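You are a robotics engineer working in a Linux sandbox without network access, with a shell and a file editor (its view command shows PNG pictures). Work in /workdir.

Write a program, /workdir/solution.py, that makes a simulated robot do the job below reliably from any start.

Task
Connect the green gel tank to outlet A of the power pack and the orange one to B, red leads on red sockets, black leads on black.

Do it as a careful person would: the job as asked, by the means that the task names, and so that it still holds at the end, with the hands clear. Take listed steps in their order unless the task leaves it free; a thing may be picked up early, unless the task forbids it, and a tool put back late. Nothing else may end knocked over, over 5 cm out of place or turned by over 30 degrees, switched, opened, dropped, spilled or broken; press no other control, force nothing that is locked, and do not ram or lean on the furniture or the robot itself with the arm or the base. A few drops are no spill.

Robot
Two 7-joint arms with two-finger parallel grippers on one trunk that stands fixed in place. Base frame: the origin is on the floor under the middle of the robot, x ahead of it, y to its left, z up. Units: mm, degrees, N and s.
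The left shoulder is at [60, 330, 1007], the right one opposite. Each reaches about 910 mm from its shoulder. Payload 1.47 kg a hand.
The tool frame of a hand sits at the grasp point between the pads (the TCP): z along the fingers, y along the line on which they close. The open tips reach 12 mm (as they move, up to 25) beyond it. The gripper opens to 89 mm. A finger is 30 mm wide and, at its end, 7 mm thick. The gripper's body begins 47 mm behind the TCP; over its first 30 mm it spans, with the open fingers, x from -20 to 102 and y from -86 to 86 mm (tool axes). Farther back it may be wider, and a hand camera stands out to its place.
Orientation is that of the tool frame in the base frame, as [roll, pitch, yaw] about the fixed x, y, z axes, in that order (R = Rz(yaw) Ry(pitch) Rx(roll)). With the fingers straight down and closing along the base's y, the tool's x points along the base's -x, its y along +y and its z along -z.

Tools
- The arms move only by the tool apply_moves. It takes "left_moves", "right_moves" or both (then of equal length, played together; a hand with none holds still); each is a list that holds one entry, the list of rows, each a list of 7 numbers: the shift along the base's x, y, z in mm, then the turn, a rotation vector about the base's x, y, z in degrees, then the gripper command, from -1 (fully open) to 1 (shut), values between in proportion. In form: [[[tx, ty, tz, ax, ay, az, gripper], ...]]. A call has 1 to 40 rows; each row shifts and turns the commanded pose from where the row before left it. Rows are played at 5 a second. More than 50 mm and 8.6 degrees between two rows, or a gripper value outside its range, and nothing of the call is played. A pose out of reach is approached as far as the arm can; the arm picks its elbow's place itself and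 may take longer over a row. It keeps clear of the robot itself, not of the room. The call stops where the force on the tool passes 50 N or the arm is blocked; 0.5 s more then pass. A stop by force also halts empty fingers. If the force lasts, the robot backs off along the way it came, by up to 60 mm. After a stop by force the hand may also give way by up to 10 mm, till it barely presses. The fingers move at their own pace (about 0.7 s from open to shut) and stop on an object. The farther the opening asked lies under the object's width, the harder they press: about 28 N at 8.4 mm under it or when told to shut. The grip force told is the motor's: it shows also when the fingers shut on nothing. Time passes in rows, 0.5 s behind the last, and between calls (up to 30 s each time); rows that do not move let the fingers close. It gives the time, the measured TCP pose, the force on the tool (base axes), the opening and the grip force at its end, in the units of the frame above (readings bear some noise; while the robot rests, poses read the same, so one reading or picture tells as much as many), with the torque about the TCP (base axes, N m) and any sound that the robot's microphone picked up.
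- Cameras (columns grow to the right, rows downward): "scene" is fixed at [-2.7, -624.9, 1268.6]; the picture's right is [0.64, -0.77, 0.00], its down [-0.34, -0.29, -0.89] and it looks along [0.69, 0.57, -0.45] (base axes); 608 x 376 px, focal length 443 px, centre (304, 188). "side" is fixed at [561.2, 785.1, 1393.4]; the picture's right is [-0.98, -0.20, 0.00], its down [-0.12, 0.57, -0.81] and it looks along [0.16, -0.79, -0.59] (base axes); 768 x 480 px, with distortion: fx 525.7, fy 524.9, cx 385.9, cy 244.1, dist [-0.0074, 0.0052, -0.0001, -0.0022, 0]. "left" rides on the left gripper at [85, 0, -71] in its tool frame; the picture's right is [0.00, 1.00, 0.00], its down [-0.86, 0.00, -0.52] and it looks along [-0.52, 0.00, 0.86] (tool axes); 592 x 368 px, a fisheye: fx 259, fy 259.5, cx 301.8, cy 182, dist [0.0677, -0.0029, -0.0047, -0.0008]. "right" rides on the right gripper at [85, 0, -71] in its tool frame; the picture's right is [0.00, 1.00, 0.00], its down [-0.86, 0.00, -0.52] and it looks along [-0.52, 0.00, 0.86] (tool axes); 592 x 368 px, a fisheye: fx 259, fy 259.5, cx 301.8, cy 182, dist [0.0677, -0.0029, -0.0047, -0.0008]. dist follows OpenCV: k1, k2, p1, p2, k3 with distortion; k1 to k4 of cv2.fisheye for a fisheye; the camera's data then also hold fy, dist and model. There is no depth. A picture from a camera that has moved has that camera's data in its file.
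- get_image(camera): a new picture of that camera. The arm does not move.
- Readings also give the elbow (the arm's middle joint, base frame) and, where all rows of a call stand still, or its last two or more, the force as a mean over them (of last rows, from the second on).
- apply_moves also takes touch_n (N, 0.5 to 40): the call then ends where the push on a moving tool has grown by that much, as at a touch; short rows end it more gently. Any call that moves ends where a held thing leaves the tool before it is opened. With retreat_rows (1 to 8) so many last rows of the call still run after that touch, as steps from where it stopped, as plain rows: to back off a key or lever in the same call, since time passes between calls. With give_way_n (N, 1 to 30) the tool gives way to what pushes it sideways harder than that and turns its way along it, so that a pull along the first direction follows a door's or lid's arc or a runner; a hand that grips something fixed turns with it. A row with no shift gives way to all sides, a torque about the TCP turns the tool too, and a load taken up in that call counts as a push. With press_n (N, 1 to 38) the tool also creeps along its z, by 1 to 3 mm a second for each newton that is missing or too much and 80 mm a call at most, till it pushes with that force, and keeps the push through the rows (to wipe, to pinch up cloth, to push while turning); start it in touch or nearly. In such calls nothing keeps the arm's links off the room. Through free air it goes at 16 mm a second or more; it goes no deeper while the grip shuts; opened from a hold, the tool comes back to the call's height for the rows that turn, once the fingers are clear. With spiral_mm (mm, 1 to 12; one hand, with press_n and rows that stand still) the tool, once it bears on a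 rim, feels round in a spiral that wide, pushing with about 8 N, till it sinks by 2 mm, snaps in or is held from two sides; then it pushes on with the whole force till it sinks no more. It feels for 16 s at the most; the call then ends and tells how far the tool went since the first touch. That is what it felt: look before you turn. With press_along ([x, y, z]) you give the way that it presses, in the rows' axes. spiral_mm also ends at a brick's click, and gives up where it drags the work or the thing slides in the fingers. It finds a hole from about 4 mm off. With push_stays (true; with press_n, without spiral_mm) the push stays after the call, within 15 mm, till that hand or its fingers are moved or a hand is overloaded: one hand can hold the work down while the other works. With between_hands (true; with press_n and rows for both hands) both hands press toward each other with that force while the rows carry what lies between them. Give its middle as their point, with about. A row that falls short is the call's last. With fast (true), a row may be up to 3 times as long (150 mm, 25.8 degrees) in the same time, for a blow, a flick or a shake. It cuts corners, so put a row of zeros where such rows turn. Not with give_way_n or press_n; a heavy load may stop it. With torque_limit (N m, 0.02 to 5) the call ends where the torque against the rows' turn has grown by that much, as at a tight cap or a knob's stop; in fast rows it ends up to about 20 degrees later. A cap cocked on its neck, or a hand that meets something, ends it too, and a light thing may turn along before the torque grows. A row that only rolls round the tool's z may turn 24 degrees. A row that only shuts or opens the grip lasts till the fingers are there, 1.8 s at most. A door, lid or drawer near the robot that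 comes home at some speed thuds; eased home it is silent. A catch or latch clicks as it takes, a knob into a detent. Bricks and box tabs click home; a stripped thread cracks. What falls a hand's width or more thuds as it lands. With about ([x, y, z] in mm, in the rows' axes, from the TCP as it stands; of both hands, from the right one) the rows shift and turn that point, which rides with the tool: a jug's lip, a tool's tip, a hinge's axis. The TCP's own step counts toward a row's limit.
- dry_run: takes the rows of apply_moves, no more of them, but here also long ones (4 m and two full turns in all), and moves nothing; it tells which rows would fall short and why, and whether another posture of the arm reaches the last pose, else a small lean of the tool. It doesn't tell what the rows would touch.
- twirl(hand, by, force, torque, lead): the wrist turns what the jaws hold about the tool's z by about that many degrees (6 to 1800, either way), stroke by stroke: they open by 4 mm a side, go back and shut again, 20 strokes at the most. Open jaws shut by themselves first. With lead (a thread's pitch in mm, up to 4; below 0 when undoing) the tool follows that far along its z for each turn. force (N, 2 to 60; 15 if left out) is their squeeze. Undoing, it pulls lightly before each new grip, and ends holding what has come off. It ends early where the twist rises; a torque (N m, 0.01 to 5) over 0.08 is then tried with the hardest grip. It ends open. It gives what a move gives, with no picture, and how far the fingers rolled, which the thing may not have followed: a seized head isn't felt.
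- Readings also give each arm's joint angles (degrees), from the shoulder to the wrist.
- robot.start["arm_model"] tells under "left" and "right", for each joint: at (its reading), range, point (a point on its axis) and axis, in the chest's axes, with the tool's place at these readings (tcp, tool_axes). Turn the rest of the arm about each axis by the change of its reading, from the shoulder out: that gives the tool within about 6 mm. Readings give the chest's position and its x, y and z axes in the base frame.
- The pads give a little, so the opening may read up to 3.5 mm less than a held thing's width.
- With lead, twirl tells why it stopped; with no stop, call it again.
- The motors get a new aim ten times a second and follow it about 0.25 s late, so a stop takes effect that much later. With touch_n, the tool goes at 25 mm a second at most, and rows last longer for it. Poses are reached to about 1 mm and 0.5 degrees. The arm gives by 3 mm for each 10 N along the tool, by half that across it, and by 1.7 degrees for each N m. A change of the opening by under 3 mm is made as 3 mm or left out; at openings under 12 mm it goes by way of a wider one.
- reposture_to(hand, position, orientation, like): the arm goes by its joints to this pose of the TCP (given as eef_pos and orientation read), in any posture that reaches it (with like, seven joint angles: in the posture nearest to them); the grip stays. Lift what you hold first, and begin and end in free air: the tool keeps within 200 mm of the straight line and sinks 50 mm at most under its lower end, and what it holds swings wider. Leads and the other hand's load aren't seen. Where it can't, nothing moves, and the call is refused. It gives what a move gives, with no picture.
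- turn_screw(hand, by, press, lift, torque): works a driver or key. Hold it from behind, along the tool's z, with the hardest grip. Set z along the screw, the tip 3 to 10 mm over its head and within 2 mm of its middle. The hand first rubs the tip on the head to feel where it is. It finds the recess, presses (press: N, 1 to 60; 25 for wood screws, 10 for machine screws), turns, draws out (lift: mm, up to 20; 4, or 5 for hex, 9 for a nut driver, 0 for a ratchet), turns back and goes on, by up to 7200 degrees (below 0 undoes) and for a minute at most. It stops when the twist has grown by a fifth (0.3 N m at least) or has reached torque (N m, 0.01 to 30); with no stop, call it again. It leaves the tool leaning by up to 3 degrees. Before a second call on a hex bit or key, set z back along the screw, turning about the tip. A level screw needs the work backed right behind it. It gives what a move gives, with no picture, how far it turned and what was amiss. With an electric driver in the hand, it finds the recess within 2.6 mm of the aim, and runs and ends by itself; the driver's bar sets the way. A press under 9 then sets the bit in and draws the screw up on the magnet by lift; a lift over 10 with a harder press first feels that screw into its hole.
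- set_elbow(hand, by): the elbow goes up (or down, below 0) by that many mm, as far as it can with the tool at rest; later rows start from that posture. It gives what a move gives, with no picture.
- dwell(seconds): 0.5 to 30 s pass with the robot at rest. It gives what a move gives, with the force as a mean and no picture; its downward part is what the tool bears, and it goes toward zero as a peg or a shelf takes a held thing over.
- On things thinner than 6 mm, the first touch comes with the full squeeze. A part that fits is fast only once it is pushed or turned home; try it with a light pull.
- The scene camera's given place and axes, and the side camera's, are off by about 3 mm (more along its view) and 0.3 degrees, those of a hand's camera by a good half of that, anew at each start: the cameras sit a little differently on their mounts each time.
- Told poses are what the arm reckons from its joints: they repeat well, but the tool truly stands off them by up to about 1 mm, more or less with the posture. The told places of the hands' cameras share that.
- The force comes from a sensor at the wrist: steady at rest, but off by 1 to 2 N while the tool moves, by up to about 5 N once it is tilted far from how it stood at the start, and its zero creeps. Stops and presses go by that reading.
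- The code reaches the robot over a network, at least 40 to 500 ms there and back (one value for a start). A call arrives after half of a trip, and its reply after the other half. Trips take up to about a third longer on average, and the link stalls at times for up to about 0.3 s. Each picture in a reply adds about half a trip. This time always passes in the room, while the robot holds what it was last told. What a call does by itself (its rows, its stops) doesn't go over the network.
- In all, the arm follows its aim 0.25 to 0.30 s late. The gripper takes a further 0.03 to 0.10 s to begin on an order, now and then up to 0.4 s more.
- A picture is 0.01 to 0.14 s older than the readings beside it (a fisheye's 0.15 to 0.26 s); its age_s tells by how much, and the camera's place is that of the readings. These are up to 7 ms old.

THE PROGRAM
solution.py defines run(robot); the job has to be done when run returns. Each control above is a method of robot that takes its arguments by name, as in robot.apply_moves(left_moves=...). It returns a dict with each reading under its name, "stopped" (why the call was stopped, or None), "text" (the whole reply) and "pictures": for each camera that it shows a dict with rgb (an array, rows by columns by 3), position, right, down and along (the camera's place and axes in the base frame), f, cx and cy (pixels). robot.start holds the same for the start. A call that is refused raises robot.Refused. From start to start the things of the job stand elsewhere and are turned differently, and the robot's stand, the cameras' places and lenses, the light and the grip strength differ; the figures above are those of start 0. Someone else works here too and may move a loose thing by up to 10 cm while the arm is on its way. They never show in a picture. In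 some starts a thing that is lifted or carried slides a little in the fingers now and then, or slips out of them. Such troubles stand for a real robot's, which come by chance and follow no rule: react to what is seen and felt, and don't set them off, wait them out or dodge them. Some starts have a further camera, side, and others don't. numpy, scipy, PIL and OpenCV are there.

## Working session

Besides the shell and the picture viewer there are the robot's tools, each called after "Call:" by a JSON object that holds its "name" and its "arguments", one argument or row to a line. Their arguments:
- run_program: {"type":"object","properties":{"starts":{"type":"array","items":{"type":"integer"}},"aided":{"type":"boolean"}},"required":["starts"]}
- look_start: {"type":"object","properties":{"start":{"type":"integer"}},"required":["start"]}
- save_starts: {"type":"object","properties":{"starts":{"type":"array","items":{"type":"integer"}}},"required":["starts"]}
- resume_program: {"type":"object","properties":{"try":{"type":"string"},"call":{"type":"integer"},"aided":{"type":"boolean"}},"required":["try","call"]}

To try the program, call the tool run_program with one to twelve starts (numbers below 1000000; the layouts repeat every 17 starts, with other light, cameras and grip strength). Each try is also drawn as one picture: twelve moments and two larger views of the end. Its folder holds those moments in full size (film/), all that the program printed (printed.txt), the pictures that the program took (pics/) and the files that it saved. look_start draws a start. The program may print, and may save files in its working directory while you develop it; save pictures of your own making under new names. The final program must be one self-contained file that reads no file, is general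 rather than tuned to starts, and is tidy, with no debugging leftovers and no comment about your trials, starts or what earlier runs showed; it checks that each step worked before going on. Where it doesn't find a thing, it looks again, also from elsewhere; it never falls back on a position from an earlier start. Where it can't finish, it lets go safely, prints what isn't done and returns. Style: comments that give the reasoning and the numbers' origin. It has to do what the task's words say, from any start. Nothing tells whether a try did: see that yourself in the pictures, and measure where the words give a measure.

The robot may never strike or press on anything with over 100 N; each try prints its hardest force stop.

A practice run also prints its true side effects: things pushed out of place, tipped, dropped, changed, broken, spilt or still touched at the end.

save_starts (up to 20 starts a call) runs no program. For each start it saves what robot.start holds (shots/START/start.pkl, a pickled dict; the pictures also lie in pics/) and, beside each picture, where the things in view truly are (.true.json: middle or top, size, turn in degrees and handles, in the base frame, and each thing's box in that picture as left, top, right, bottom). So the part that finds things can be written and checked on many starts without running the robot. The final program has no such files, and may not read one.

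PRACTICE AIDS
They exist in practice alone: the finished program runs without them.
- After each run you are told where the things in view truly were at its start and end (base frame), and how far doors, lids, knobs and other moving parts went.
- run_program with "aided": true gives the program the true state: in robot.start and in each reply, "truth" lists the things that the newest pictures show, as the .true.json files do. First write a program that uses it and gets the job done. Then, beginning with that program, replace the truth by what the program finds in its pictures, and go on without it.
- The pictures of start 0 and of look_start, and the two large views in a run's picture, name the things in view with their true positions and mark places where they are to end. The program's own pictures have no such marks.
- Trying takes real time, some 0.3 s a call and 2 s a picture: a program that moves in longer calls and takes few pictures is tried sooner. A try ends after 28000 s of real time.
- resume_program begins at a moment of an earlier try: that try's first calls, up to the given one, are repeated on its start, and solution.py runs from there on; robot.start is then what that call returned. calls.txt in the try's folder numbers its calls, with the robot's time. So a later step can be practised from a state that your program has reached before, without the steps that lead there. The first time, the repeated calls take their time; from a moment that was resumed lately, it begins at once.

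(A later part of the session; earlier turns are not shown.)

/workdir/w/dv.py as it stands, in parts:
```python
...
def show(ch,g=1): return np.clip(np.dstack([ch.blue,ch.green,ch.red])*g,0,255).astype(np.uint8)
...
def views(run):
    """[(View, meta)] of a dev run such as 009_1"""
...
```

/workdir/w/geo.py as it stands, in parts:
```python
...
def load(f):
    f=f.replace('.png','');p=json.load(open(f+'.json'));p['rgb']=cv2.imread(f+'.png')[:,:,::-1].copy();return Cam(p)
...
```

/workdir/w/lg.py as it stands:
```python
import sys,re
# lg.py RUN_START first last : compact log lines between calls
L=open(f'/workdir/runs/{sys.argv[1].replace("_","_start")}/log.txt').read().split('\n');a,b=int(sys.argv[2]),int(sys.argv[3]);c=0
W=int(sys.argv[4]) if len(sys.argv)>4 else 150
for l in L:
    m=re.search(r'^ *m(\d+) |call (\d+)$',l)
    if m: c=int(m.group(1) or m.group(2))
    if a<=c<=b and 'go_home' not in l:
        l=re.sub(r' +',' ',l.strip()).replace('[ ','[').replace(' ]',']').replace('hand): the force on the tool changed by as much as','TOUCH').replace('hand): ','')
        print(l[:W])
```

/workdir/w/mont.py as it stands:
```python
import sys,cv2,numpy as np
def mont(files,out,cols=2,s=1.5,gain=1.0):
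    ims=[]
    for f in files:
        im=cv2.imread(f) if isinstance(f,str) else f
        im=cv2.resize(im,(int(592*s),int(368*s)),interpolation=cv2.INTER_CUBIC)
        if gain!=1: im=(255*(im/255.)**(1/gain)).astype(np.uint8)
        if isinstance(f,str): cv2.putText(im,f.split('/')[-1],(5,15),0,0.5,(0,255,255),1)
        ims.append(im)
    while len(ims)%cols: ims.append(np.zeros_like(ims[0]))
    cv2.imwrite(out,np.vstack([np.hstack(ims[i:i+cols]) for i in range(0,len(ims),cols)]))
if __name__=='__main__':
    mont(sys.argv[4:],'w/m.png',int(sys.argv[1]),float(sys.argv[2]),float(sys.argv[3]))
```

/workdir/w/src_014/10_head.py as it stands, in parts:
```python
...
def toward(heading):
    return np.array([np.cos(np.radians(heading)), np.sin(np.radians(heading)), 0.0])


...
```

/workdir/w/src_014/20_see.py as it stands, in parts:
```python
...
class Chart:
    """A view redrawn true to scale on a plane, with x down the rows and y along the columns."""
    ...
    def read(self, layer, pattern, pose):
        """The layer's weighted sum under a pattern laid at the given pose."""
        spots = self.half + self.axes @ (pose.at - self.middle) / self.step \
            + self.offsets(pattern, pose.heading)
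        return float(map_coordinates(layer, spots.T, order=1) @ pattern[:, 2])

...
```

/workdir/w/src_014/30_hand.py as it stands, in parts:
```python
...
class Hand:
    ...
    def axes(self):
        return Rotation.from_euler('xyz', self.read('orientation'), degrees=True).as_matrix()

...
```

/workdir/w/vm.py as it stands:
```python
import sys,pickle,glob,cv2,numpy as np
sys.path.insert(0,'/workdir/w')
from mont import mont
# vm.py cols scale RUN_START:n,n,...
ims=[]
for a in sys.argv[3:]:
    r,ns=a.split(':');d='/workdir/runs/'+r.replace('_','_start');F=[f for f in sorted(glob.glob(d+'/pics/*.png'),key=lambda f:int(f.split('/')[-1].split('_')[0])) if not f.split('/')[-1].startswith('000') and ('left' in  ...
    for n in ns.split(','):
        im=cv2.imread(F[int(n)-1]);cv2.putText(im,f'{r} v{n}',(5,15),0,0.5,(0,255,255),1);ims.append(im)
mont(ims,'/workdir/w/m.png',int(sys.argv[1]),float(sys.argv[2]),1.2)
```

View /workdir/w/m.png

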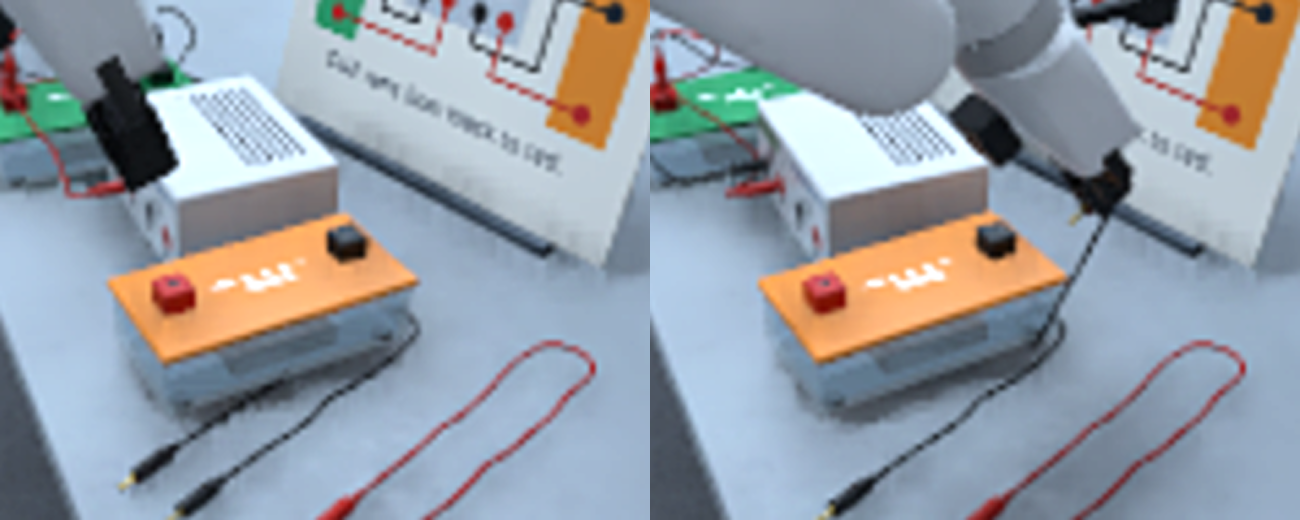

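```bash
cd /workdir && python3 - <<'EOF'
import pickle,glob,numpy as np
for r in sorted(glob.glob('runs/014_*')):
    M=pickle.load(open(r+'/views.pkl','rb')); st=int(r.split('start')[1]); out={}
    for m in M:
        for t in m['truth'] or []:
            if 'tank' in t['name']:
                k='L' if t['centre'][1]>0 else 'R'
                v=(tuple(np.round(t['centre'],1)),round(t['yaw'],1),t.get('tilt'))
                if not out.get(k) or np.abs(np.r_[np.subtract(out[k][-1][1][0],v[0])]).max()>1.5 or out[k][-1][1][2]!=v[2] or out[k][-1][1][0][2]!=v[0][2]: out.setdefault(k,[]).append((m['call'],v))
    if st%17 in (8,13,14,15,16):
        for k in out: print(st%17,k,' | '.join(f"{c}: {' '.join('%.0f'%x for x in v[0])} y{v[1]:.0f} t{v[2]}" for c,v in out[k]))
print([t for t in M[5]['truth'] if 'tank' in t['name']][0])
EOF
grep -n "> close_look\|^ *v[0-9]* " runs/014_start34015/log.txt | sed -n '/orange\|right/p' | cut -c1-90 | sed -n 12,24p
```

```text
15 R 5: 686 -206 781 y-176 t0 | 262: 683 -215 781 y180 t0
15 L 5: 650 147 780 y-179 t0
14 R 5: 686 -192 780 y-174 t0
14 L 5: 659 161 781 y-178 t0 | 56: 649 177 780 y-168 t0
13 R 5: 681 -201 780 y-173 t0
13 L 5: 640 163 781 y-178 t0 | 138: 651 174 780 y-178 t0
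8 R 5: 659 -206 781 y175 t0 | 359: 659 -206 780 y175 t0
8 L 5: 643 170 781 y-175 t0 | 50: 643 170 780 y-175 t0 | 79: 643 170 781 y-175 t0 | 97: 643 170 780 y-175 t0 | 121: 643 170 781 y-175 t0 | 143: 644 169 780 y-176 t0
16 L 5: 679 203 780 y180 t0
16 R 5: 664 -156 781 y-179 t0 | 270: 658 -170 780 y173 t0
{'name': 'electrophoresis tank', 'centre': [645.0, 154.0, 780.0], 'size': [216.0, 110.0, 81.0], 'yaw': 180.0, 'tilt': 0, 'foot_top_z': [740.0, 821.0]}
490:    v37 right (r [631  0 780] 91 90) (b [631 41 780] 91 90) (b [ 569 -302 791] -66 90)
525:    v38 right (b [ 698 -330 746] -74 90) (b [ 576 -349 746] -74 90) (r [ 651 -397 746]
530:   > close_look right ([ 576.4 -348.  745.9] 15.37 black 0.88 0.00 0) call 262
532:    v39 right (r [631  0 780] 91 90) (b [631 41 780] 91 90) (b [ 698 -330 746] -74 90)
535:    v40 right (b [ 698 -330 746] -74 90) (b [ 576 -349 746] -74 90) (r [ 651 -397 746]
546:    v41 right (r [631  0 780] 91 90) (b [631 41 780] 91 90) (b [ 704 -336 746] -60 87)
580:    v42 right (b [ 821 -267 746] -125 90) (b [ 616 -367 746] -110 90) (r [ 652 -398 74
585:   > close_look right ([ 616.3 -365.4 745.9] -19.41 black 1.11 0.00 0) call 290
587:    v43 right (r [631  0 780] 91 90) (b [631 41 780] 91 90) (b [ 821 -267 746] -125 90
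590:    v44 right (b [ 821 -267 746] -125 90) (b [ 616 -367 746] -110 90) (r [ 652 -398 74
601:    v45 right (r [631  0 780] 91 90) (b [631 41 780] 91 90) (b [ 821 -267 746] -125 90
616:   v46 right (r [575 147 834] -146 0) (r [631  0 780] 91 90) (b [631 41 780] 91 90) (b
651:    v47 right (b [ 823 -260 746] -117 90) (b [ 758 -215 835] 17 0) (r [ 652 -398 746] 
```

```bash
cd /workdir && cat > w/t12.py <<'EOF'
import sys,re; sys.path.insert(0,'/workdir/w')
from dv import *
ims=[]
for r,k in (('887629',1),('887629',2),('728140',1),('592226',1),('34015',2),('937957',2)):
    get,M=views('014_'+r)
    l=open(f'/workdir/runs/014_start{r}/log.txt').read().split('> size_up')[k]
    l2=l.split('> close_look')[1]
    ns=[int(x) for x in re.findall(r' v(\d+) [lr]',l2)[:2]]
    v,m=get(ns[1]); sd=1 if m['hand']=='left' else -1
    c=np.array([t['centre'] for t in m['truth'] if 'tank' in t['name'] and t['centre'][1]*sd>0][0]); c[2]=742
    ch=Chart(v,c+70*sd*Y+40*X,(190,80),0.7,(X,sd*Y)); im=np.ascontiguousarray(show(ch,1.7)[::-1])
    yaw=[t['yaw'] for t in m['truth'] if 'tank' in t['name'] and t['centre'][1]*sd>0][0]
    for a,b in ((108,55),(-108,55)):
        p=c+a*toward(yaw+180)+b*sd*toward(yaw+270); q=(p-ch.middle)@ch.axes.T/ch.step+ch.half
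        cv2.drawMarker(im,(int(q[1]),im.shape[0]-1-int(q[0])),(0,255,255),0,7)
    cv2.putText(im,f'{int(r)%17}{m["hand"][0]}',(3,14),0,.5,(0,255,255),1); ims.append(im)
cv2.imwrite('/workdir/w/m.png',np.hstack(ims))
EOF
python3 w/t12.py
```

```text
(no output)
```

View /workdir/w/m.png

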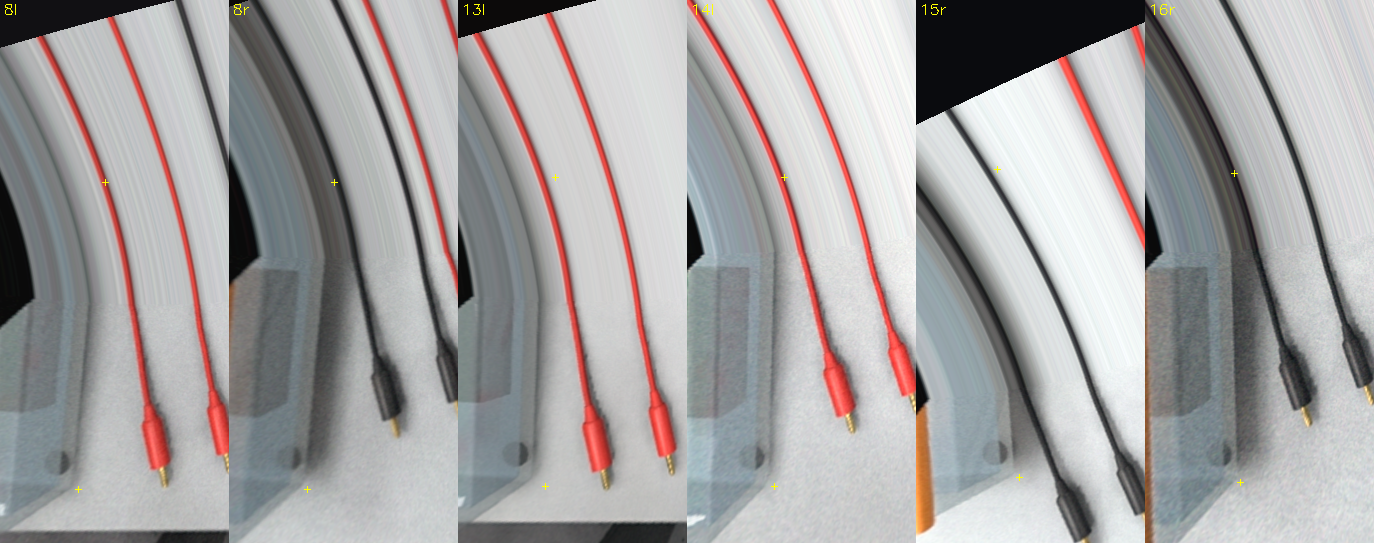

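```bash
cd /workdir && cat > w/t12.py <<'EOF'
import sys,re; sys.path.insert(0,'/workdir/w')
from dv import *
ims=[]
for r,k in (('887629',1),('887629',2),('728140',1),('592226',1),('34015',2),('937957',2)):
    get,M=views('014_'+r)
    l=open(f'/workdir/runs/014_start{r}/log.txt').read().split('> size_up')[k]
    ns=[int(x) for x in re.findall(r' v(\d+) [lr]',l)[:2]]
    v,m=get(ns[0]); sd=1 if m['hand']=='left' else -1
    c=np.array([t['centre'] for t in m['truth'] if 'tank' in t['name'] and t['centre'][1]*sd>0][0]); c[2]=742
    ch=Chart(v,c+85*sd*Y+50*X,(175,65),0.57,(X,sd*Y)); im=np.ascontiguousarray(show(ch,1.7)[::-1])
    yaw=[t['yaw'] for t in m['truth'] if 'tank' in t['name'] and t['centre'][1]*sd>0][0]
    for a,b in ((108,55),(-108,55)):
        p=c+a*toward(yaw+180)+b*sd*toward(yaw+270); q=(p-ch.middle)@ch.axes.T/ch.step+ch.half
        cv2.drawMarker(im,(int(q[1]),im.shape[0]-1-int(q[0])),(0,255,255),0,7)
    cv2.putText(im,f'{int(r)%17}{m["hand"][0]}',(3,14),0,.5,(0,255,255),1); ims.append(im)
cv2.imwrite('/workdir/w/m.png',np.hstack(ims))
EOF
python3 w/t12.py
```

```text
(no output)
```

View /workdir/w/m.png

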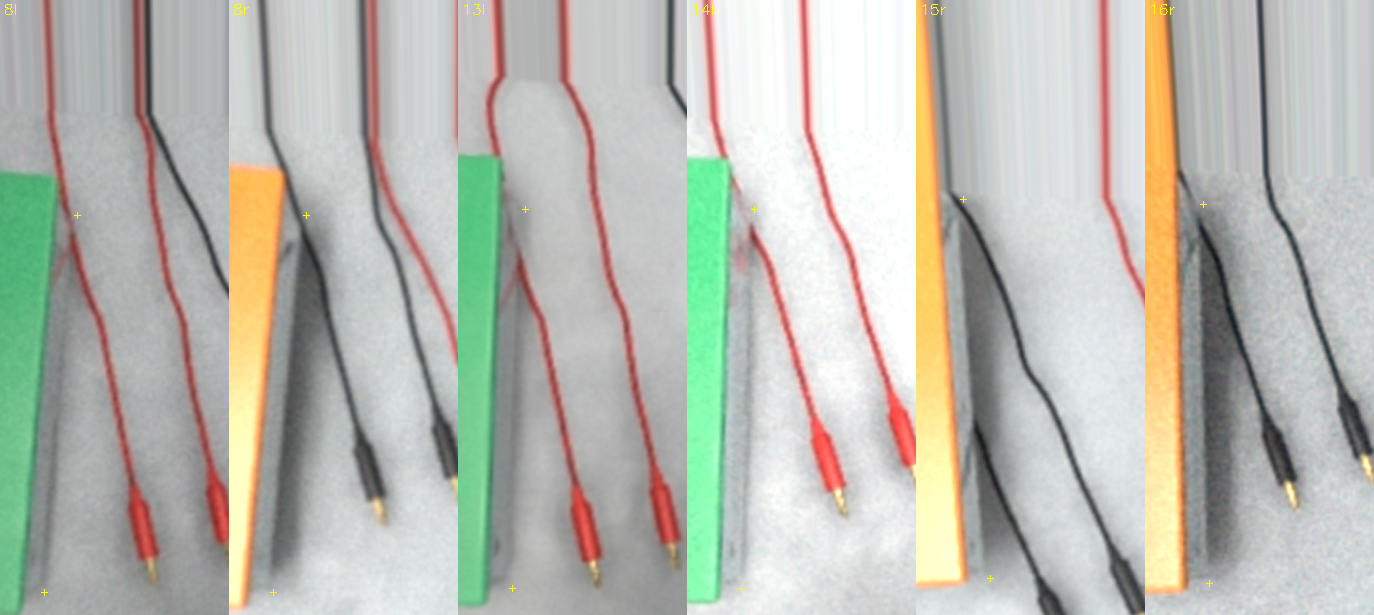

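```bash
cd /workdir && cat > w/fl.py <<'EOF'
import sys,re
# fl.py RUN first last : one-line-ish trace of positions and forces
L=open(f'/workdir/runs/{sys.argv[1].replace("_","_start")}/log.txt').read().split('\n');a,b=int(sys.argv[2]),int(sys.argv[3]);c=0;o=[]
for l in L:
    m=re.search(r'^ *m(\d+) |call (\d+)$',l)
    if m: c=int(m.group(1) or m.group(2))
    if not a<=c<=b: continue
    m=re.search(r'm(\d+) (\w) t\d+ \d+ \[(.*?)\] F \[(.*?)\] w (\S+)',l)
    if m: o.append('%s%s(%s|%s)%s'%(m[1],m[2],','.join('%.0f'%float(x) for x in m[3].split()),','.join('%.1f'%float(x) for x in m[4].split()),'!' if 'TOUCH' in l else 'STOP' if 'stopped' in l else ''))
    elif re.match(r' *> ',l): o.append('\n>'+l.split()[1])
    elif '= haul' in l: o.append('='+l.split()[-1])
    elif '!!' in l: o.append('!!'+l.split("'")[1][:30] if "'" in l else l)
    elif re.match(r' *v\d+ ',l): o.append(l.split()[0]+' '+' '.join(re.sub(r' +',' ',x) for x in re.findall(r'\(([rb] \[.*?\] \S+ \S+)\)',l) if ' 780]' not in x and ' 83' not in x.split(']')[0][-4:]))
print(' '.join(o))
EOF
python3 w/fl.py 014_592226 32 56; echo; python3 w/fl.py 014_937957 250 272; echo; python3 w/fl.py 014_887629 282 305
```

```text
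32l(623,262,771|0.4,-0.1,-0.2) 33l(623,262,767|0.0,-0.1,0.2)! 34l(623,262,767|0.3,-0.1,-0.1) 35l(639,264,812|0.1,-0.1,-0.3) v12 r [633 263 790] -108 90 r [630 304 746] -108 90 b [629 382 746] -64 90 b [609 423 746] -64 90 
>carry_to_tank 37l(669,264,850|1.6,-1.0,-2.7) 
>hoist 38l(695,284,876|0.5,-1.0,-2.8)! 39l(683,284,874|0.7,-1.1,-2.8) 40l(686,285,876|0.3,-0.4,-1.8)! 41l(681,292,884|0.9,-1.2,-4.1) =False 42l(681,292,884|0.9,-1.2,-4.1) 
>hoist 43l(719,277,901|-0.2,-0.6,-0.8)! 44l(716,279,910|0.2,-0.7,-0.9) 45l(829,235,940|0.0,-1.9,-1.3) 46l(829,234,1000|-0.1,-1.6,-1.2) =True 47l(739,255,972|1.3,-1.3,-1.3)! 48l(750,256,971|1.2,-1.4,-1.9) 49l(700,262,960|2.0,-1.8,-1.9) 50l(581,289,924|2.3,-3.0,-2.3)! 51l(583,277,920|2.2,-3.1,-2.2) 52l(571,290,920|2.3,-3.3,-2.2) 53l(571,180,927|2.3,-3.5,-2.2) =True 
>approach 54l(570,180,927|2.3,-3.5,-2.3) 55l(571,180,883|2.4,-3.6,-2.2) v13 r [583 163 877] -127 1 r [628 312 746] -106 90 b [629 382 746] -64 90 b [609 423 746] -64 90

250r(634,-256,768|0.4,0.0,-0.1)! 251r(635,-257,771|0.3,0.0,-0.5) 252r(634,-257,771|0.4,0.0,-0.5) 253r(633,-256,768|0.2,-0.2,0.2)! 254r(633,-256,768|0.4,-0.1,-0.3) 255r(650,-260,812|0.0,-0.1,-0.7) v40 b [ 644 -258 790] -71 90 b [ 642 -296 746] -71 90 r [ 592 -365 746] -95 90 r [ 588 -410 746] -95 90 
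>carry_to_tank 257r(681,-260,850|1.2,0.7,-2.7) 
>hoist 258r(704,-280,877|0.8,0.6,-3.4)! 259r(698,-281,868|0.4,-0.1,-0.6) =False 260r(698,-281,867|0.2,0.0,-0.6) 
>hoist 261r(729,-269,883|0.7,-0.1,-0.9)! 262r(738,-272,877|0.4,0.2,-0.6) 263r(833,-229,940|0.0,0.1,-0.8) 264r(832,-228,1001|0.4,0.0,-1.1) =True 265r(780,-257,961|0.5,-0.2,-0.9) 266r(726,-286,921|0.8,0.0,-0.9) 267r(726,-174,924|0.6,-0.3,-1.0) =True 
>approach 268r(727,-175,924|0.3,-0.3,-1.0) 269r(726,-174,880|0.5,-0.1,-0.8) v41 b [ 738 -156 875] -57 0 b [ 644 -300 746] -66 90 r [ 592 -365 746] -95 90 r [ 588 -410 746] -95 90 271r(732,-180,880|0.1,0.0,-0.8) v42 b [ 745 -162 875] -57 1 b [ 644 -300 746] -66 90 r [ 592 -365 746] -95 90 r [ 588 -410 746] -95 90

282r(635,-309,811|-0.5,-0.4,-0.2) v45 b [ 629 -309 791] -75 90 b [ 625 -351 746] -74 90 r [ 569 -405 746] -68 90 r [ 586 -447 746] -68 90 
>carry_to_tank 284r(665,-309,850|0.6,0.2,-1.5) 
>hoist 285r(669,-312,853|0.8,0.1,-2.1)! 286r(672,-314,843|-0.2,-0.5,0.2) =False 287r(672,-314,842|-0.1,-0.3,0.1) 
>hoist 288r(709,-305,865|-0.2,0.1,-1.8)! 289r(708,-303,854|-0.1,-0.7,0.0) =False 290r(709,-303,853|0.0,-0.5,0.1) !!the lead stays caught 
>recover 
>lay_out 291r(708,-303,866|-0.2,0.0,-1.8)! 292r(707,-300,854|0.1,-0.7,0.3) =False 
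>let_go 293r(707,-300,855|-0.2,-0.6,0.2) 294r(707,-301,769|-0.7,-1.4,1.3)! 295r(708,-304,771|1.1,-5.3,2.2) 296r(707,-300,819|-0.2,-0.4,-0.3) 297r(547,-344,1030|0.1,-0.6,-0.1) 
>pick_up 
>spot_plug v46 b [ 685 -296 749] 157 76 b [ 625 -351 746] -74 90 r [ 569 -405 746] -68 90 r [ 586 -447 746] -68 90 
>close_look 299r(603,-357,861|0.1,-0.1,0.0) v47 b [ 685 -296 749] 157 76 b [ 625 -351 746] -74 90 r [ 569 -405 746] -68 90 r [ 586 -447 746] -68 90 301r(633,-484,841|0.1,-0.4,0.0) v48 b [ 685 -296 749] 157 76 b [ 625 -351 746] -74 90 r [ 569 -405 746] -68 90 r [ 586 -447 746] -68 90 
>grasp 
>straddle 303r(630,-350,840|-0.2,-0.2,-0.3) 304r(632,-351,794|-0.1,-0.3,0.2) 305r(631,-350,780|0.3,-0.4,0.1)
```

```bash
cd /workdir && cat > w/tk.py <<'EOF'
import pickle,sys,numpy as np
# tk.py RUN... : tank poses as they change
for r in sys.argv[1:]:
    M=pickle.load(open('/workdir/runs/'+r.replace('_','_start')+'/views.pkl','rb')); out={}
    for m in M:
        for t in m['truth'] or []:
            if 'tank' in t['name']:
                k='L' if t['centre'][1]>-20 else 'R'; v=np.r_[t['centre'],t['yaw']%360]
                if not out.get(k) or np.abs((out[k][-1][1]-v)*[1,1,2,1]).max()>1.5: out.setdefault(k,[]).append((m['call'],v))
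    for k in sorted(out):
        if len(out[k])>1 or out[k][0][1][2]>780: print(r,k,' | '.join(f"{c}: "+' '.join('%.0f'%x for x in v) for c,v in out[k]))
EOF
python3 w/tk.py 013_25 013_31 013_32 013_33 011_13 012_13; python3 w/fl.py 013_32 214 262 | cut -c1-700
```

```text
013_25 L 5: 643 170 781 185 | 37: 619 198 780 206 | 61: 617 197 780 206
013_25 R 5: 659 -206 781 175 | 266: 643 -226 780 161 | 289: 641 -225 780 161
013_31 L 5: 659 161 781 182 | 36: 644 183 780 196
013_32 R 5: 686 -206 781 184 | 233: 686 -200 786 185 | 238: 684 -189 797 181 | 241: 691 -195 781 191 | 268: 689 -191 791 187 | 273: 676 -196 798 175 | 276: 688 -197 781 189
013_33 R 5: 664 -156 781 181 | 260: 654 -174 780 170
011_13 L 5: 640 163 781 182 | 86: 637 168 781 185 | 90: 632 177 780 190
012_13 L 5: 640 163 781 182
214r(665,-614,886|0.5,0.0,0.4) 215r(663,-616,936|0.5,-0.4,-0.1) 216r(545,-343,1031|0.0,-0.4,-0.3) 
>pick_up 
>spot_plug v34 b [ 556 -308 746] -66 90 b [ 574 -349 746] -66 90 r [ 652 -397 746] -67 90 r [ 669 -439 746] -67 90 
>close_look 218r(536,-319,860|-0.2,-0.2,0.3) v35 b [ 556 -308 746] -66 90 b [ 574 -349 746] -66 90 r [ 652 -397 746] -67 90 r [ 669 -439 746] -67 90 220r(585,-439,841|0.2,-0.3,0.2) v36 b [ 556 -308 746] -66 90 b [ 574 -349 746] -66 90 r [ 652 -397 746] -67 90 r [ 669 -439 746] -67 90 
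>grasp 222r(562,-305,840|0.8,-0.1,-0.2) 223r(562,-307,779|0.6,-0.4,-0.3) 224r(563,-307,766|-0.1,-0.5,0.1)! 225r(563,-307,765|0.0,-0.5,0.2) 226r(577,-300,810|0.9,-0.1,-0.9) v37 b [ 571 -303 791] -67 90 b [ 574 -349 746] -66 90 r [ 652 -397 746] -67 90 r [ 669 -439 746] -67 90 
>carry_to_tank 228r(750,-217,928|1.6,-2.7,-4.5) 
>approach 229r(752,-217,928|1.0,-3.0,-4.9) 230r(752,-215,908|1.8,-0.8,-1.4)! 231r(752,-216,910|2.1,-1.2,-1.5) 232r(706,-282,944|2.5,-0.3,-5.7) v38 b [ 717 -266 937] -29 1 b [ 578 -352 746] -74 90 r [ 652 -397 746] -67 90 r [ 669 -439 746] -67 90 234r(751,-217,944|0.9,-2.6,-4.9) 235r(752,-216,918|1.5,-1.0,-1.2)! 236r(752,-217,911|1.6,-0.7,-0.8) 237r(683,-314,968|3.2,0.4,-5.6) v39 b [ 694 -298 962] -30 1 b [ 592 -349 746] -81 90 r [ 652 -397 746] -67 90 r [ 669 -439 746] -67 90 239r(751,-217,968|1.6,-1.8,-4.1) 240r(750,-217,884|1.8,-1.2,-0.7) v40 b [ 761 -201 877] -29 0 b [ 597 -351 746] -66 90 r [ 652 -397 746] -67 90 r [ 669 -439 746] -67 90 242r(751,-217,911|1.8,-0.8,-1.0) !!the socket was 
>recover 
>put_down 243r(751,-217,910|1.8,-0.7,-0.9) 244r(686,-346,910|1.7,-0.3,-0.7) 245r(767,-347,840|0.4,-0.3,0.2) =True 246r(766,-347,790|-0.1,-0.1,-0.2) 247r(637,-346,786|0.6,-0.6,0.1) 248r(638,-347,771|0.4,-0.5,0.2)! 249r(638,-346,771|1.0,-0.2,0.1) 250r(638,-347,822|0.0,-0.3,-0.2) 251r(546,-345,1030|0.7,-0.7,-0.8) 
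>pick_up 
>spot_plug v41 b [ 632 -356 747] -116 82 b [ 593 -335 746] -77 90 r [ 652 -397 746] -67 90 r [ 669 -439 746] -67 90 
>close_look 253r(571,-341,861|0.2,-0.7,-0.2) v42 b [ 632 -356 747] -116 82 b [ 593 -335 746] -77 90 r [ 652 -397 746] -67 90 r [ 669 -439 746] -67 90 255r(595,-469,842|0.1,-0.6,-0.2) v43 b [ 632 -356 747] -116 82 b [ 593 -335 746] -77 90 r [ 652 -397 746] -67 90 r [ 669 -439 746] -67 90 
>grasp 257r(600,-334,840|0.2,-0.2,0.0) 258r(600,-336,779|0.2,-0.5,-0.5) 259r(600,-336,765|0.5,0.1,0.3)! 260r(600,-336,765|0.7,-0.1,-0.1) 261r(614,-332,810|0.5,-0.3,-0.2) v44 b [ 660 -359 746] 47 90 b [ 608 -333 791] -78 90 r [ 652 -398 746] -67 90 r [ 669 -439 746] -67 90 
>carry_to_tank
```

```bash
cd /workdir && python3 w/vm.py 2 1.1 014_34015:38,42,47,48
```

```text
(no output)
```

View /workdir/w/m.png

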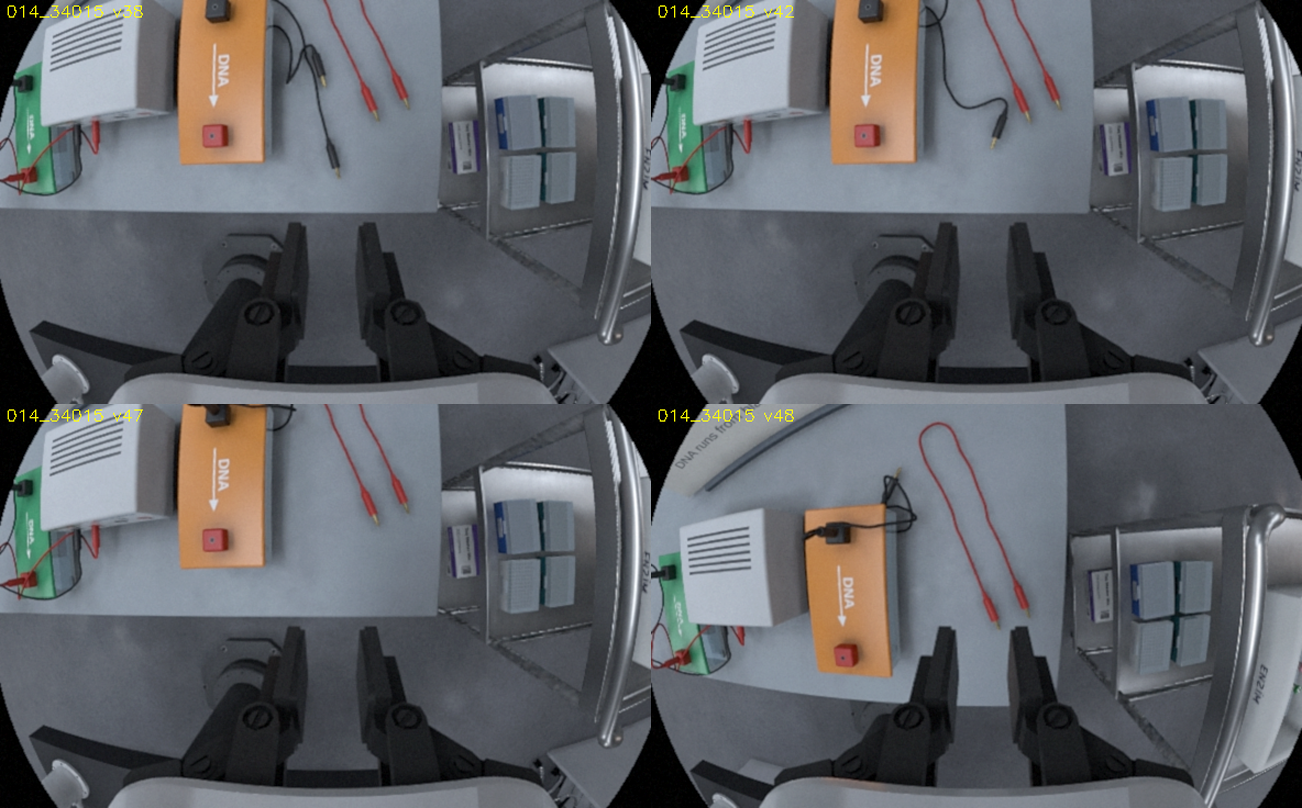

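```bash
cd /workdir && python3 w/lg.py 014_937957 268 345 150 | grep "find_tank\|find_hole\|find_tip\|^>\|!!\|haul\|bare_spot" | sed -E 's/\(\[([^]]*)\] [0-9.-]+\)\)/[\1]/' | cut -c1-150 | head -60; python3 w/fl.py 014_937957 307 366 | cut -c1-420
```

```text
= find_tip v41 [-33. 0.1 22.] 8 -> (0.24 [-32.6 -0.1 22.] 10.00)
= find_hole v41 [738.8 -156.8 821.6] [-0. -0. -1.] -> (0.02 [726.3 -148.8 821.6] black)
= find_tip v42 [-32.6 -0.1 22.] 8 -> (0.32 [-33.3 -0.2 22.] 10.50)
= find_hole v42 [744.6 -160.8 821.6] [-0. -0. -1.] -> (0.01 [731.8 -154. 821.6] black)
= find_tip v43 [-33.3 -0.2 22.] 8 -> (0.41 [-32.6 -0.1 22.] 9.50)
= find_hole v43 [733.1 -152.8 821.6] [-0. -0. -1.] -> (0.01 [731.7 -163.9 821.6] black)
= find_tip v44 [-32.6 -0.1 22.] 8 -> (0.29 [-34.6 -0.3 22.] 11.75)
= find_hole v44 [750.3 -164.8 821.6] [-0. -0. -1.] -> (0.01 [737.4 -157.5 821.6] black)
= find_tip v45 [-34.6 -0.3 22.] 8 -> (0.45 [-33.2 0.1 22.] 10.00)
= find_hole v45 [727.4 -148.7 821.6] [-0. -0. -1.] -> (0.05 [715.2 -140.4 821.6] black)
= find_tank v46 orange [662.8 -158.8 802.6] (230 180) -> (0.12 [606.7 -219.9 802.6]
= find_tip v47 [-33.2 0.1 22.] 8 -> (0.28 [-33.4 -0.1 22.] 10.75)
= find_hole v47 [738.8 -156.8 821.6] [-0. -0. -1.] -> (0.02 [733.2 -174.2 821.6] black)
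= find_tip v48 [-33.4 -0.1 22.] 8 -> (0.30 [-33. 0. 22.] 10.00)
= find_hole v48 [744.6 -160.8 821.6] [-0. -0. -1.] -> (0.03 [754.9 -170.9 821.6] black)
= find_tip v49 [-33. 0. 22.] 8 -> (0.37 [-32.6 -0.1 22.] 9.50)
= find_hole v49 [733.1 -152.8 821.6] [-0. -0. -1.] -> (0.01 [734.8 -176.2 821.6] black)
= find_tip v50 [-32.6 -0.1 22.] 8 -> (0.32 [-34.9 -0.3 22.] 11.75)
= find_hole v50 [750.3 -164.8 821.6] [-0. -0. -1.] -> (0.01 [730.5 -173.8 821.6] black)
= find_tip v51 [-34.9 -0.3 22.] 8 -> (0.46 [-33.4 0.1 22.] 10.25)
= find_hole v51 [727.4 -148.7 821.6] [-0. -0. -1.] -> (0.00 [711.8 -156.5 821.6] black)
= find_tank v52 orange [662.8 -158.8 802.6] (230 180) -> (0.15 [604.9 -219.6 802.6]
= find_tip v53 [-33.4 0.1 22.] 8 -> (0.28 [-33.4 -0.1 22.] 10.25)
= find_hole v53 [738.8 -156.8 821.6] [-0. -0. -1.] -> (0.02 [741.7 -159.1 821.6] black)
= find_tip v54 [-33.4 -0.1 22.] 8 -> (0.32 [-32.8 -0.2 22.] 9.50)
= find_hole v54 [744.6 -160.8 821.6] [-0. -0. -1.] -> (0.05 [763.9 -151.4 821.6] black)
= find_tip v55 [-32.8 -0.2 22.] 8 -> (0.38 [-32.4 0. 22.] 9.00)
= find_hole v55 [733.1 -152.8 821.6] [-0. -0. -1.] -> (0.02 [731. -178.7 821.6] black)
= find_tip v56 [-32.4 0. 22.] 8 -> (0.27 [-34. -0.2 22.] 10.50)
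= find_hole v56 [750.3 -164.8 821.6] [-0. -0. -1.] -> (0.02 [760.2 -175.7 821.6] black)
= find_tip v57 [-34. -0.2 22.] 8 -> (0.45 [-33.1 0.2 22.] 10.00)
= find_hole v57 [727.4 -148.7 821.6] [-0. -0. -1.] -> (0.01 [708.3 -158.3 821.6] black)
!! approach Trouble('the socket was not found') at 307
> recover right black call 307
> lay_out right black call 307
= haul right ([714.8 -167.4 910.6] None) ([602.8 -308.8 930.6] (0 20 55.00)) ([531.9 -303.6 950.6] (0 20 0)) -> True
= bare_spot right v58 black -> [612.8 -323.8 743.6]
= haul right ([742.8 -323.8 840.6] (0 0 0)) -> True
> let_go right call 314
> pick_up right black call 320
> spot_plug right black call 320
= find_tank v59 orange [662.8 -158.8 802.6] (230 180) -> (0.65 [654.1 -172.1 802.6]
> close_look right ([689. -294.8 746.6] 32.45 black 1.13 0.00 0) call 321
> grasp right ([688.5 -295.2 746.6] 32.16 black 1.08 0.00 0) call 325
> straddle right [694. -291.8 765.6] (32.16 0 0) call 325
= find_tip v62 [-35.5 0. 19.6] 9 -> (0.16 [-32.2 0.2 19.6] 9.50)
> carry_to_tank right (orange black False) call 332
> hoist right 100 170 260 call 333
= haul right ([754.1 -342.1 940.6] (0 45 0)) ([754.1 -342.1 1000.6] (0 45 0)) -> True
= haul right ([736.2 -324.1 960.3] (0 20 55)) ([718.2 -306.7 920.6] (0 80 55)) ([718.2 -196.7 923.8] (0 90 55)) -> True
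> approach right (orange black False) call 338
= find_tip v63 [-32.2 0.2 19.6] 8 -> (0.36 [-32.7 0. 19.6] 9.75)
= find_hole v63 [729.6 -180.8 821.6] [-0. -0. -1.] -> (0.29 [731.8 -179.2 821.6] black)
> enter right v63 [731.8 -179.2 821.6] [-0. -0. -1.] call 341
307r(715,-167,910|0.7,0.1,-0.9) !!the socket was not found 
>recover 
>lay_out 308r(715,-167,911|0.8,-0.4,-0.7) 309r(603,-308,930|1.1,0.0,-0.6) 310r(532,-304,951|0.8,0.3,-0.8) =True v58 b [ 534 -304 928] -97 73 b [ 710 -291 746] -46 90 r [ 592 -365 746] -95 90 r [ 588 -410 746] -95 90 312r(742,-323,840|0.6,0.2,-0.5) =True 313r(743,-324,790|0.4,0.2,-0.5) 314r(613,-324,786|0.7,0.2,-0.5) 
>let_go 315r(613,-324,786|0.7,0.3,-0.5) 316r(614,-324,770|0.2,0.0,0.6)! 317r(613,-324,769|0.7,0.1,-0.4) 318r(613,-324,819|0.5,0.2,-0.7) 319r(532,-304,1030|0.5,0.3,-0.6) 
>pick_up 
>spot_plug v59 b [ 614 -319 746] -102 90 b [ 690 -295 746] -58 90 r [ 592 -365 746] -95 90 r [ 588 -410 746] -95 90 
>close_look 322r(668,-307,861|0.6,0.2,-0.7) v60 b [ 614 -319 746] -102 90 b [ 690 -295 746] -58 90 r [ 592 -365 746] -95 90 r [ 588 -410 746] -95 90 324r(736,-419,842|0.7,0.0,-0.8) v61 b [ 614 -319 746] -102 90 b [ 690 -295 746] -58 90 r [ 592 -365 746] -95 90 r [ 588 -410 746] -95 90 
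>grasp 
>straddle 326r(694,-291,840|0.8,0.1,-0.7) 327r(694,-293,796|0.6,0.0,-0.6) 328r(694,-291,780|0.6,0.0,-0.4) 329r(694,-291,766|0.8,-0.2,-0.1)! 330r(694,-291,766|0.4,-0.1,-0.5) 331r(707,-284,811|0.7,0.1,-0.8) v62 b [ 615 -318 746] -103 90 b [ 703 -287 791] -59 91 r [ 592 -365 746] -95 90 r [ 588 -410 746] -95 90 
>carry_to_tank 333r(737,-283,851|0.4,0.0,-0.6) 
>hoist 334r(754,-342,941|0.7,0.5,-1.4) 335r(754,-342,1000|0.5,0.4,-1.1) =True 336r(737,-324,961|0.7,-0.1,-0.6) 337r(718,-307,920|1.2,0.0,-0.4) 338r(718,-196,923|0.8,0.1,-0.8) =True 
>approach 339r(718,-198,922|0.9,-0.2,-0.8) 340r(719,-197,879|0.7,0.0,-0.6) v63 b [ 678 -238 765] -93 33 b [ 730 -181 875] 32 0 r [ 592 -365 746] -95 90 r [ 588 -410 746] -95 90 
>enter 342r(726,-198,864|0.8,-0.1,-0.7) 343r(726,-199,855|1.0,0.0,0.1)! 344r(720,-196,864|0.7,0.0,-0.6) 345r(720,-195,860|0.7,-0.2,-0.7) 346r(721,-196,857|0.9,-0.1,-0.7) 347r(721,-195,851|0.6,-0.2,2.3) 
>push_home 348r(721,-195,850|-1.1,-1.2,5.0) 349r(721,-195,850|1.1,-0.8,6.4) 350r(721,-195,846|3.5,2.3,5.0) 351r(721,-195,845|1.6,0.5,12.0) 352r(721,-195,845|-0.2,-0.6,13.2) 353r(721,-195,844|-2.0,-1.5,16.3) 354r(721,-195,844|0.8,0.3,17.5) 355r(721,-195,843|1.7,-0.2,21.9) 356r(721,-195,839|1.7,1.0,21.7) 357r(721,-195,839|3.7,0.3,-1.2) 358r(721,-195,839|0.3,-1.1,-4.7) 359r(721,-195,839|0.6,-0.1,-0.6) 
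>withdraw 360r(696,-231,844|0.7,0.0,-0.9) 361r(650,-297,911|0.9,0.0,-0.6) =True 362r(532,-305,1030|0.4,0.1,-0.7) 
>connect 
>pick_up 
>spot_plug v64 b [ 678 -238 765] -93 33 r [ 592 -365 746] -95 90 r [ 588 -410 746] -95 90 365r(672,-343,1030|0.2,0.2,-0.8) v65 b [ 678 -238 765] -93 33 r [ 592 -365 746] -95 90 r [ 588 -410 746] -95 90
```

```bash
cd /workdir && python3 w/fl.py 014_728140 99 146 | cut -c1-1500; grep -n "stopped" runs/014_start728140/log.txt | cut -c1-260; python3 w/lg.py 014_937957 130 134 170 | grep "^m\|haul\|hoist"; python3 w/lg.py 014_728140 462 467 170 | grep "^m\|grasp"
```

```text
99l(676,254,785|-0.2,-0.1,0.2) 100l(672,248,770|-0.2,-0.1,0.4)! 101l(674,249,773|-0.2,-0.2,-0.1) 102l(674,249,773|-0.2,0.1,0.0) 103l(672,248,770|-0.3,-0.1,0.8)! 104l(672,248,770|-0.1,0.0,0.2) 105l(689,252,813|-0.3,-0.1,-0.1) v22 r [680 251 792] 36 82 b [645 402 746] -120 90 b [667 441 746] -120 90 
>carry_to_pack 107l(719,251,851|-0.4,0.2,-0.2) 108l(744,293,931|-0.6,-0.4,-0.5) 
>hoist 109l(764,294,941|-0.8,-0.3,-0.5) 110l(764,293,1073|-0.6,-0.4,-0.7)! 111l(772,289,1065|-0.5,-0.3,-0.4) 112l(770,289,1072|-1.0,-0.6,-1.2)! 113l(764,287,1063|0.0,-0.2,-0.3) =False 114l(735,255,951|0.0,0.1,-0.2) 
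>hoist 115l(794,94,939|-0.4,0.3,-0.3) 116l(794,94,995|-0.6,0.5,-0.4)! 117l(786,102,991|0.1,0.2,-0.3) 118l(788,98,1033|-0.4,0.3,-0.6)! 119l(778,101,1028|-0.1,0.1,-0.5) 120l(784,98,1051|-0.5,0.5,-0.4)! 121l(775,107,1052|-0.1,0.1,-0.3) 122l(781,102,1069|-0.5,0.3,-0.5)! 123l(771,107,1063|-0.1,0.3,-0.4) 124l(779,102,1081|-0.3,0.4,-0.5)! 125l(769,107,1076|-0.2,0.3,-0.3) 126l(776,103,1085|-0.4,0.5,-0.3)! 127l(768,112,1086|-0.2,0.5,-0.2) 128l(780,102,1097|-0.8,0.4,-1.3)! 129l(774,101,1086|0.0,0.2,-0.5) =False 130l(742,117,951|0.0,0.1,-0.1) 
>hoist 131l(493,293,942|0.2,0.1,-0.5) 132l(495,293,1112|-0.1,0.2,-0.6) =True 133l(555,238,1081|0.1,0.3,-0.3) =True 134l(555,238,1081|0.0,0.2,-0.5) 135l(555,237,1060|-0.1,0.2,-0.1) 136l(563,6,930|-0.1,0.2,-0.1) =True 
>approach 137r(558,-344,1031|-0.9,0.2,0.1) v23 r [574 6 905] -86 97 b [ 662 -313 746] -88 90 b [ 663 -358 746] -88 90 r [ 569 -358 746] -96 90 r [ 564 -403 746] -96 90 139l(568,7,930|-0.3,0.1,-0.1) 140l(567,7,804|-0.1,0.0,-0.1) 141l(587,7,806|-0.2,0.3,0.0)STOP !!the left arm was stopped: stop 
>recover 
>lay_out 
>let_go 142l(587,8,806|-0.2,0.3,0.0) 143l(586,7,856|-0.2,0.2,-0.2) 144l(552,300,1031|-0.1,0.2,-0.1) 
>pick_up 
>spot_plug v24 b [645 402 746] -120 90 b [667 441 746] -120 90 
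>close_look
315:   m141 l t344 5 [586.7  7.4 805.5] F [-0.2 0.3 0. ] w 0.0 J [ 169 -61 -116  86 -57  70 -120]  stopped in row 5 (left hand): the held thing left the tool; the commanded pose is now the measured one 
316:   !! approach Trouble('the left arm was stopped: stopped in row 5 (left hand): the held thing left the tool; the commanded pose is now the measured one') at 141 
651:    m313 l t801 1 [617.5 329. 775.2] F [ 0.4 -0.3 3.6] w 2.9 J [ 20 33 -22 108 17 42 -12]  stopped in row 1 (left hand): the force on the tool passed its limit at 50 N (the readings are from after the stop); the 
m130 l t284 7 [711.3 483.4 810.4] F [0.4 -0.4 -1.1] w 11.3 J [-11 49 -4 70 3 60 -60]
m132 l t286 4 [741.1 483.8 850.5] F [0.4 -0.4 -0.7] w 11.3 J [-11 56 -3 51 3 73 -60]
m133 l t287 16 [739.8 467.3 860.1] F [0.6 -0.5 -0.7] w 11.3 J [-15 72 1 20 9 93 -52]
!! haul Trouble('a pose is out of reach') at 133
m134 l t290 6 [714.6 462.8 909.9] F [0.8 -0.6 -1.1] w 11.3 J [-15 53 0 46 9 86 -53]
m462 r t1129 4 [683.6 -361.3 797.8] F [-0.7 0.6 -0.7] w 21.6 J [-1 66 -5 41 4 94 -4]
m463 r t1131 4 [678.9 -361.1 783.3] F [-0.7 0.4 -0.5] w 21.6 J [0 64 -5 47 4 90 -3]
m464 r t1134 11 [673.5 -361. 769.3] F [-1.1 0.9 0.1] w 21.6 J [0 63 -5 52 4 86 -4] TOUCH
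m465 r t1135 1 [673.5 -361. 769.3] F [-0.6 0.9 -0.5] w 11.2 J [0 63 -5 52 4 86 -4]
m466 r t1137 7 [692. -360.9 793.5] F [-0.6 0.8 -0.7] w 11.2 J [-2 75 -4 25 3 100 -3]
!! grasp Trouble('a pose is out of reach') at 466
m467 r t1142 13 [656.3 -359.6 911.3] F [-0.8 0.7 -0.9] w 11.2 J [0 51 -5 48 2 101 -3]
```

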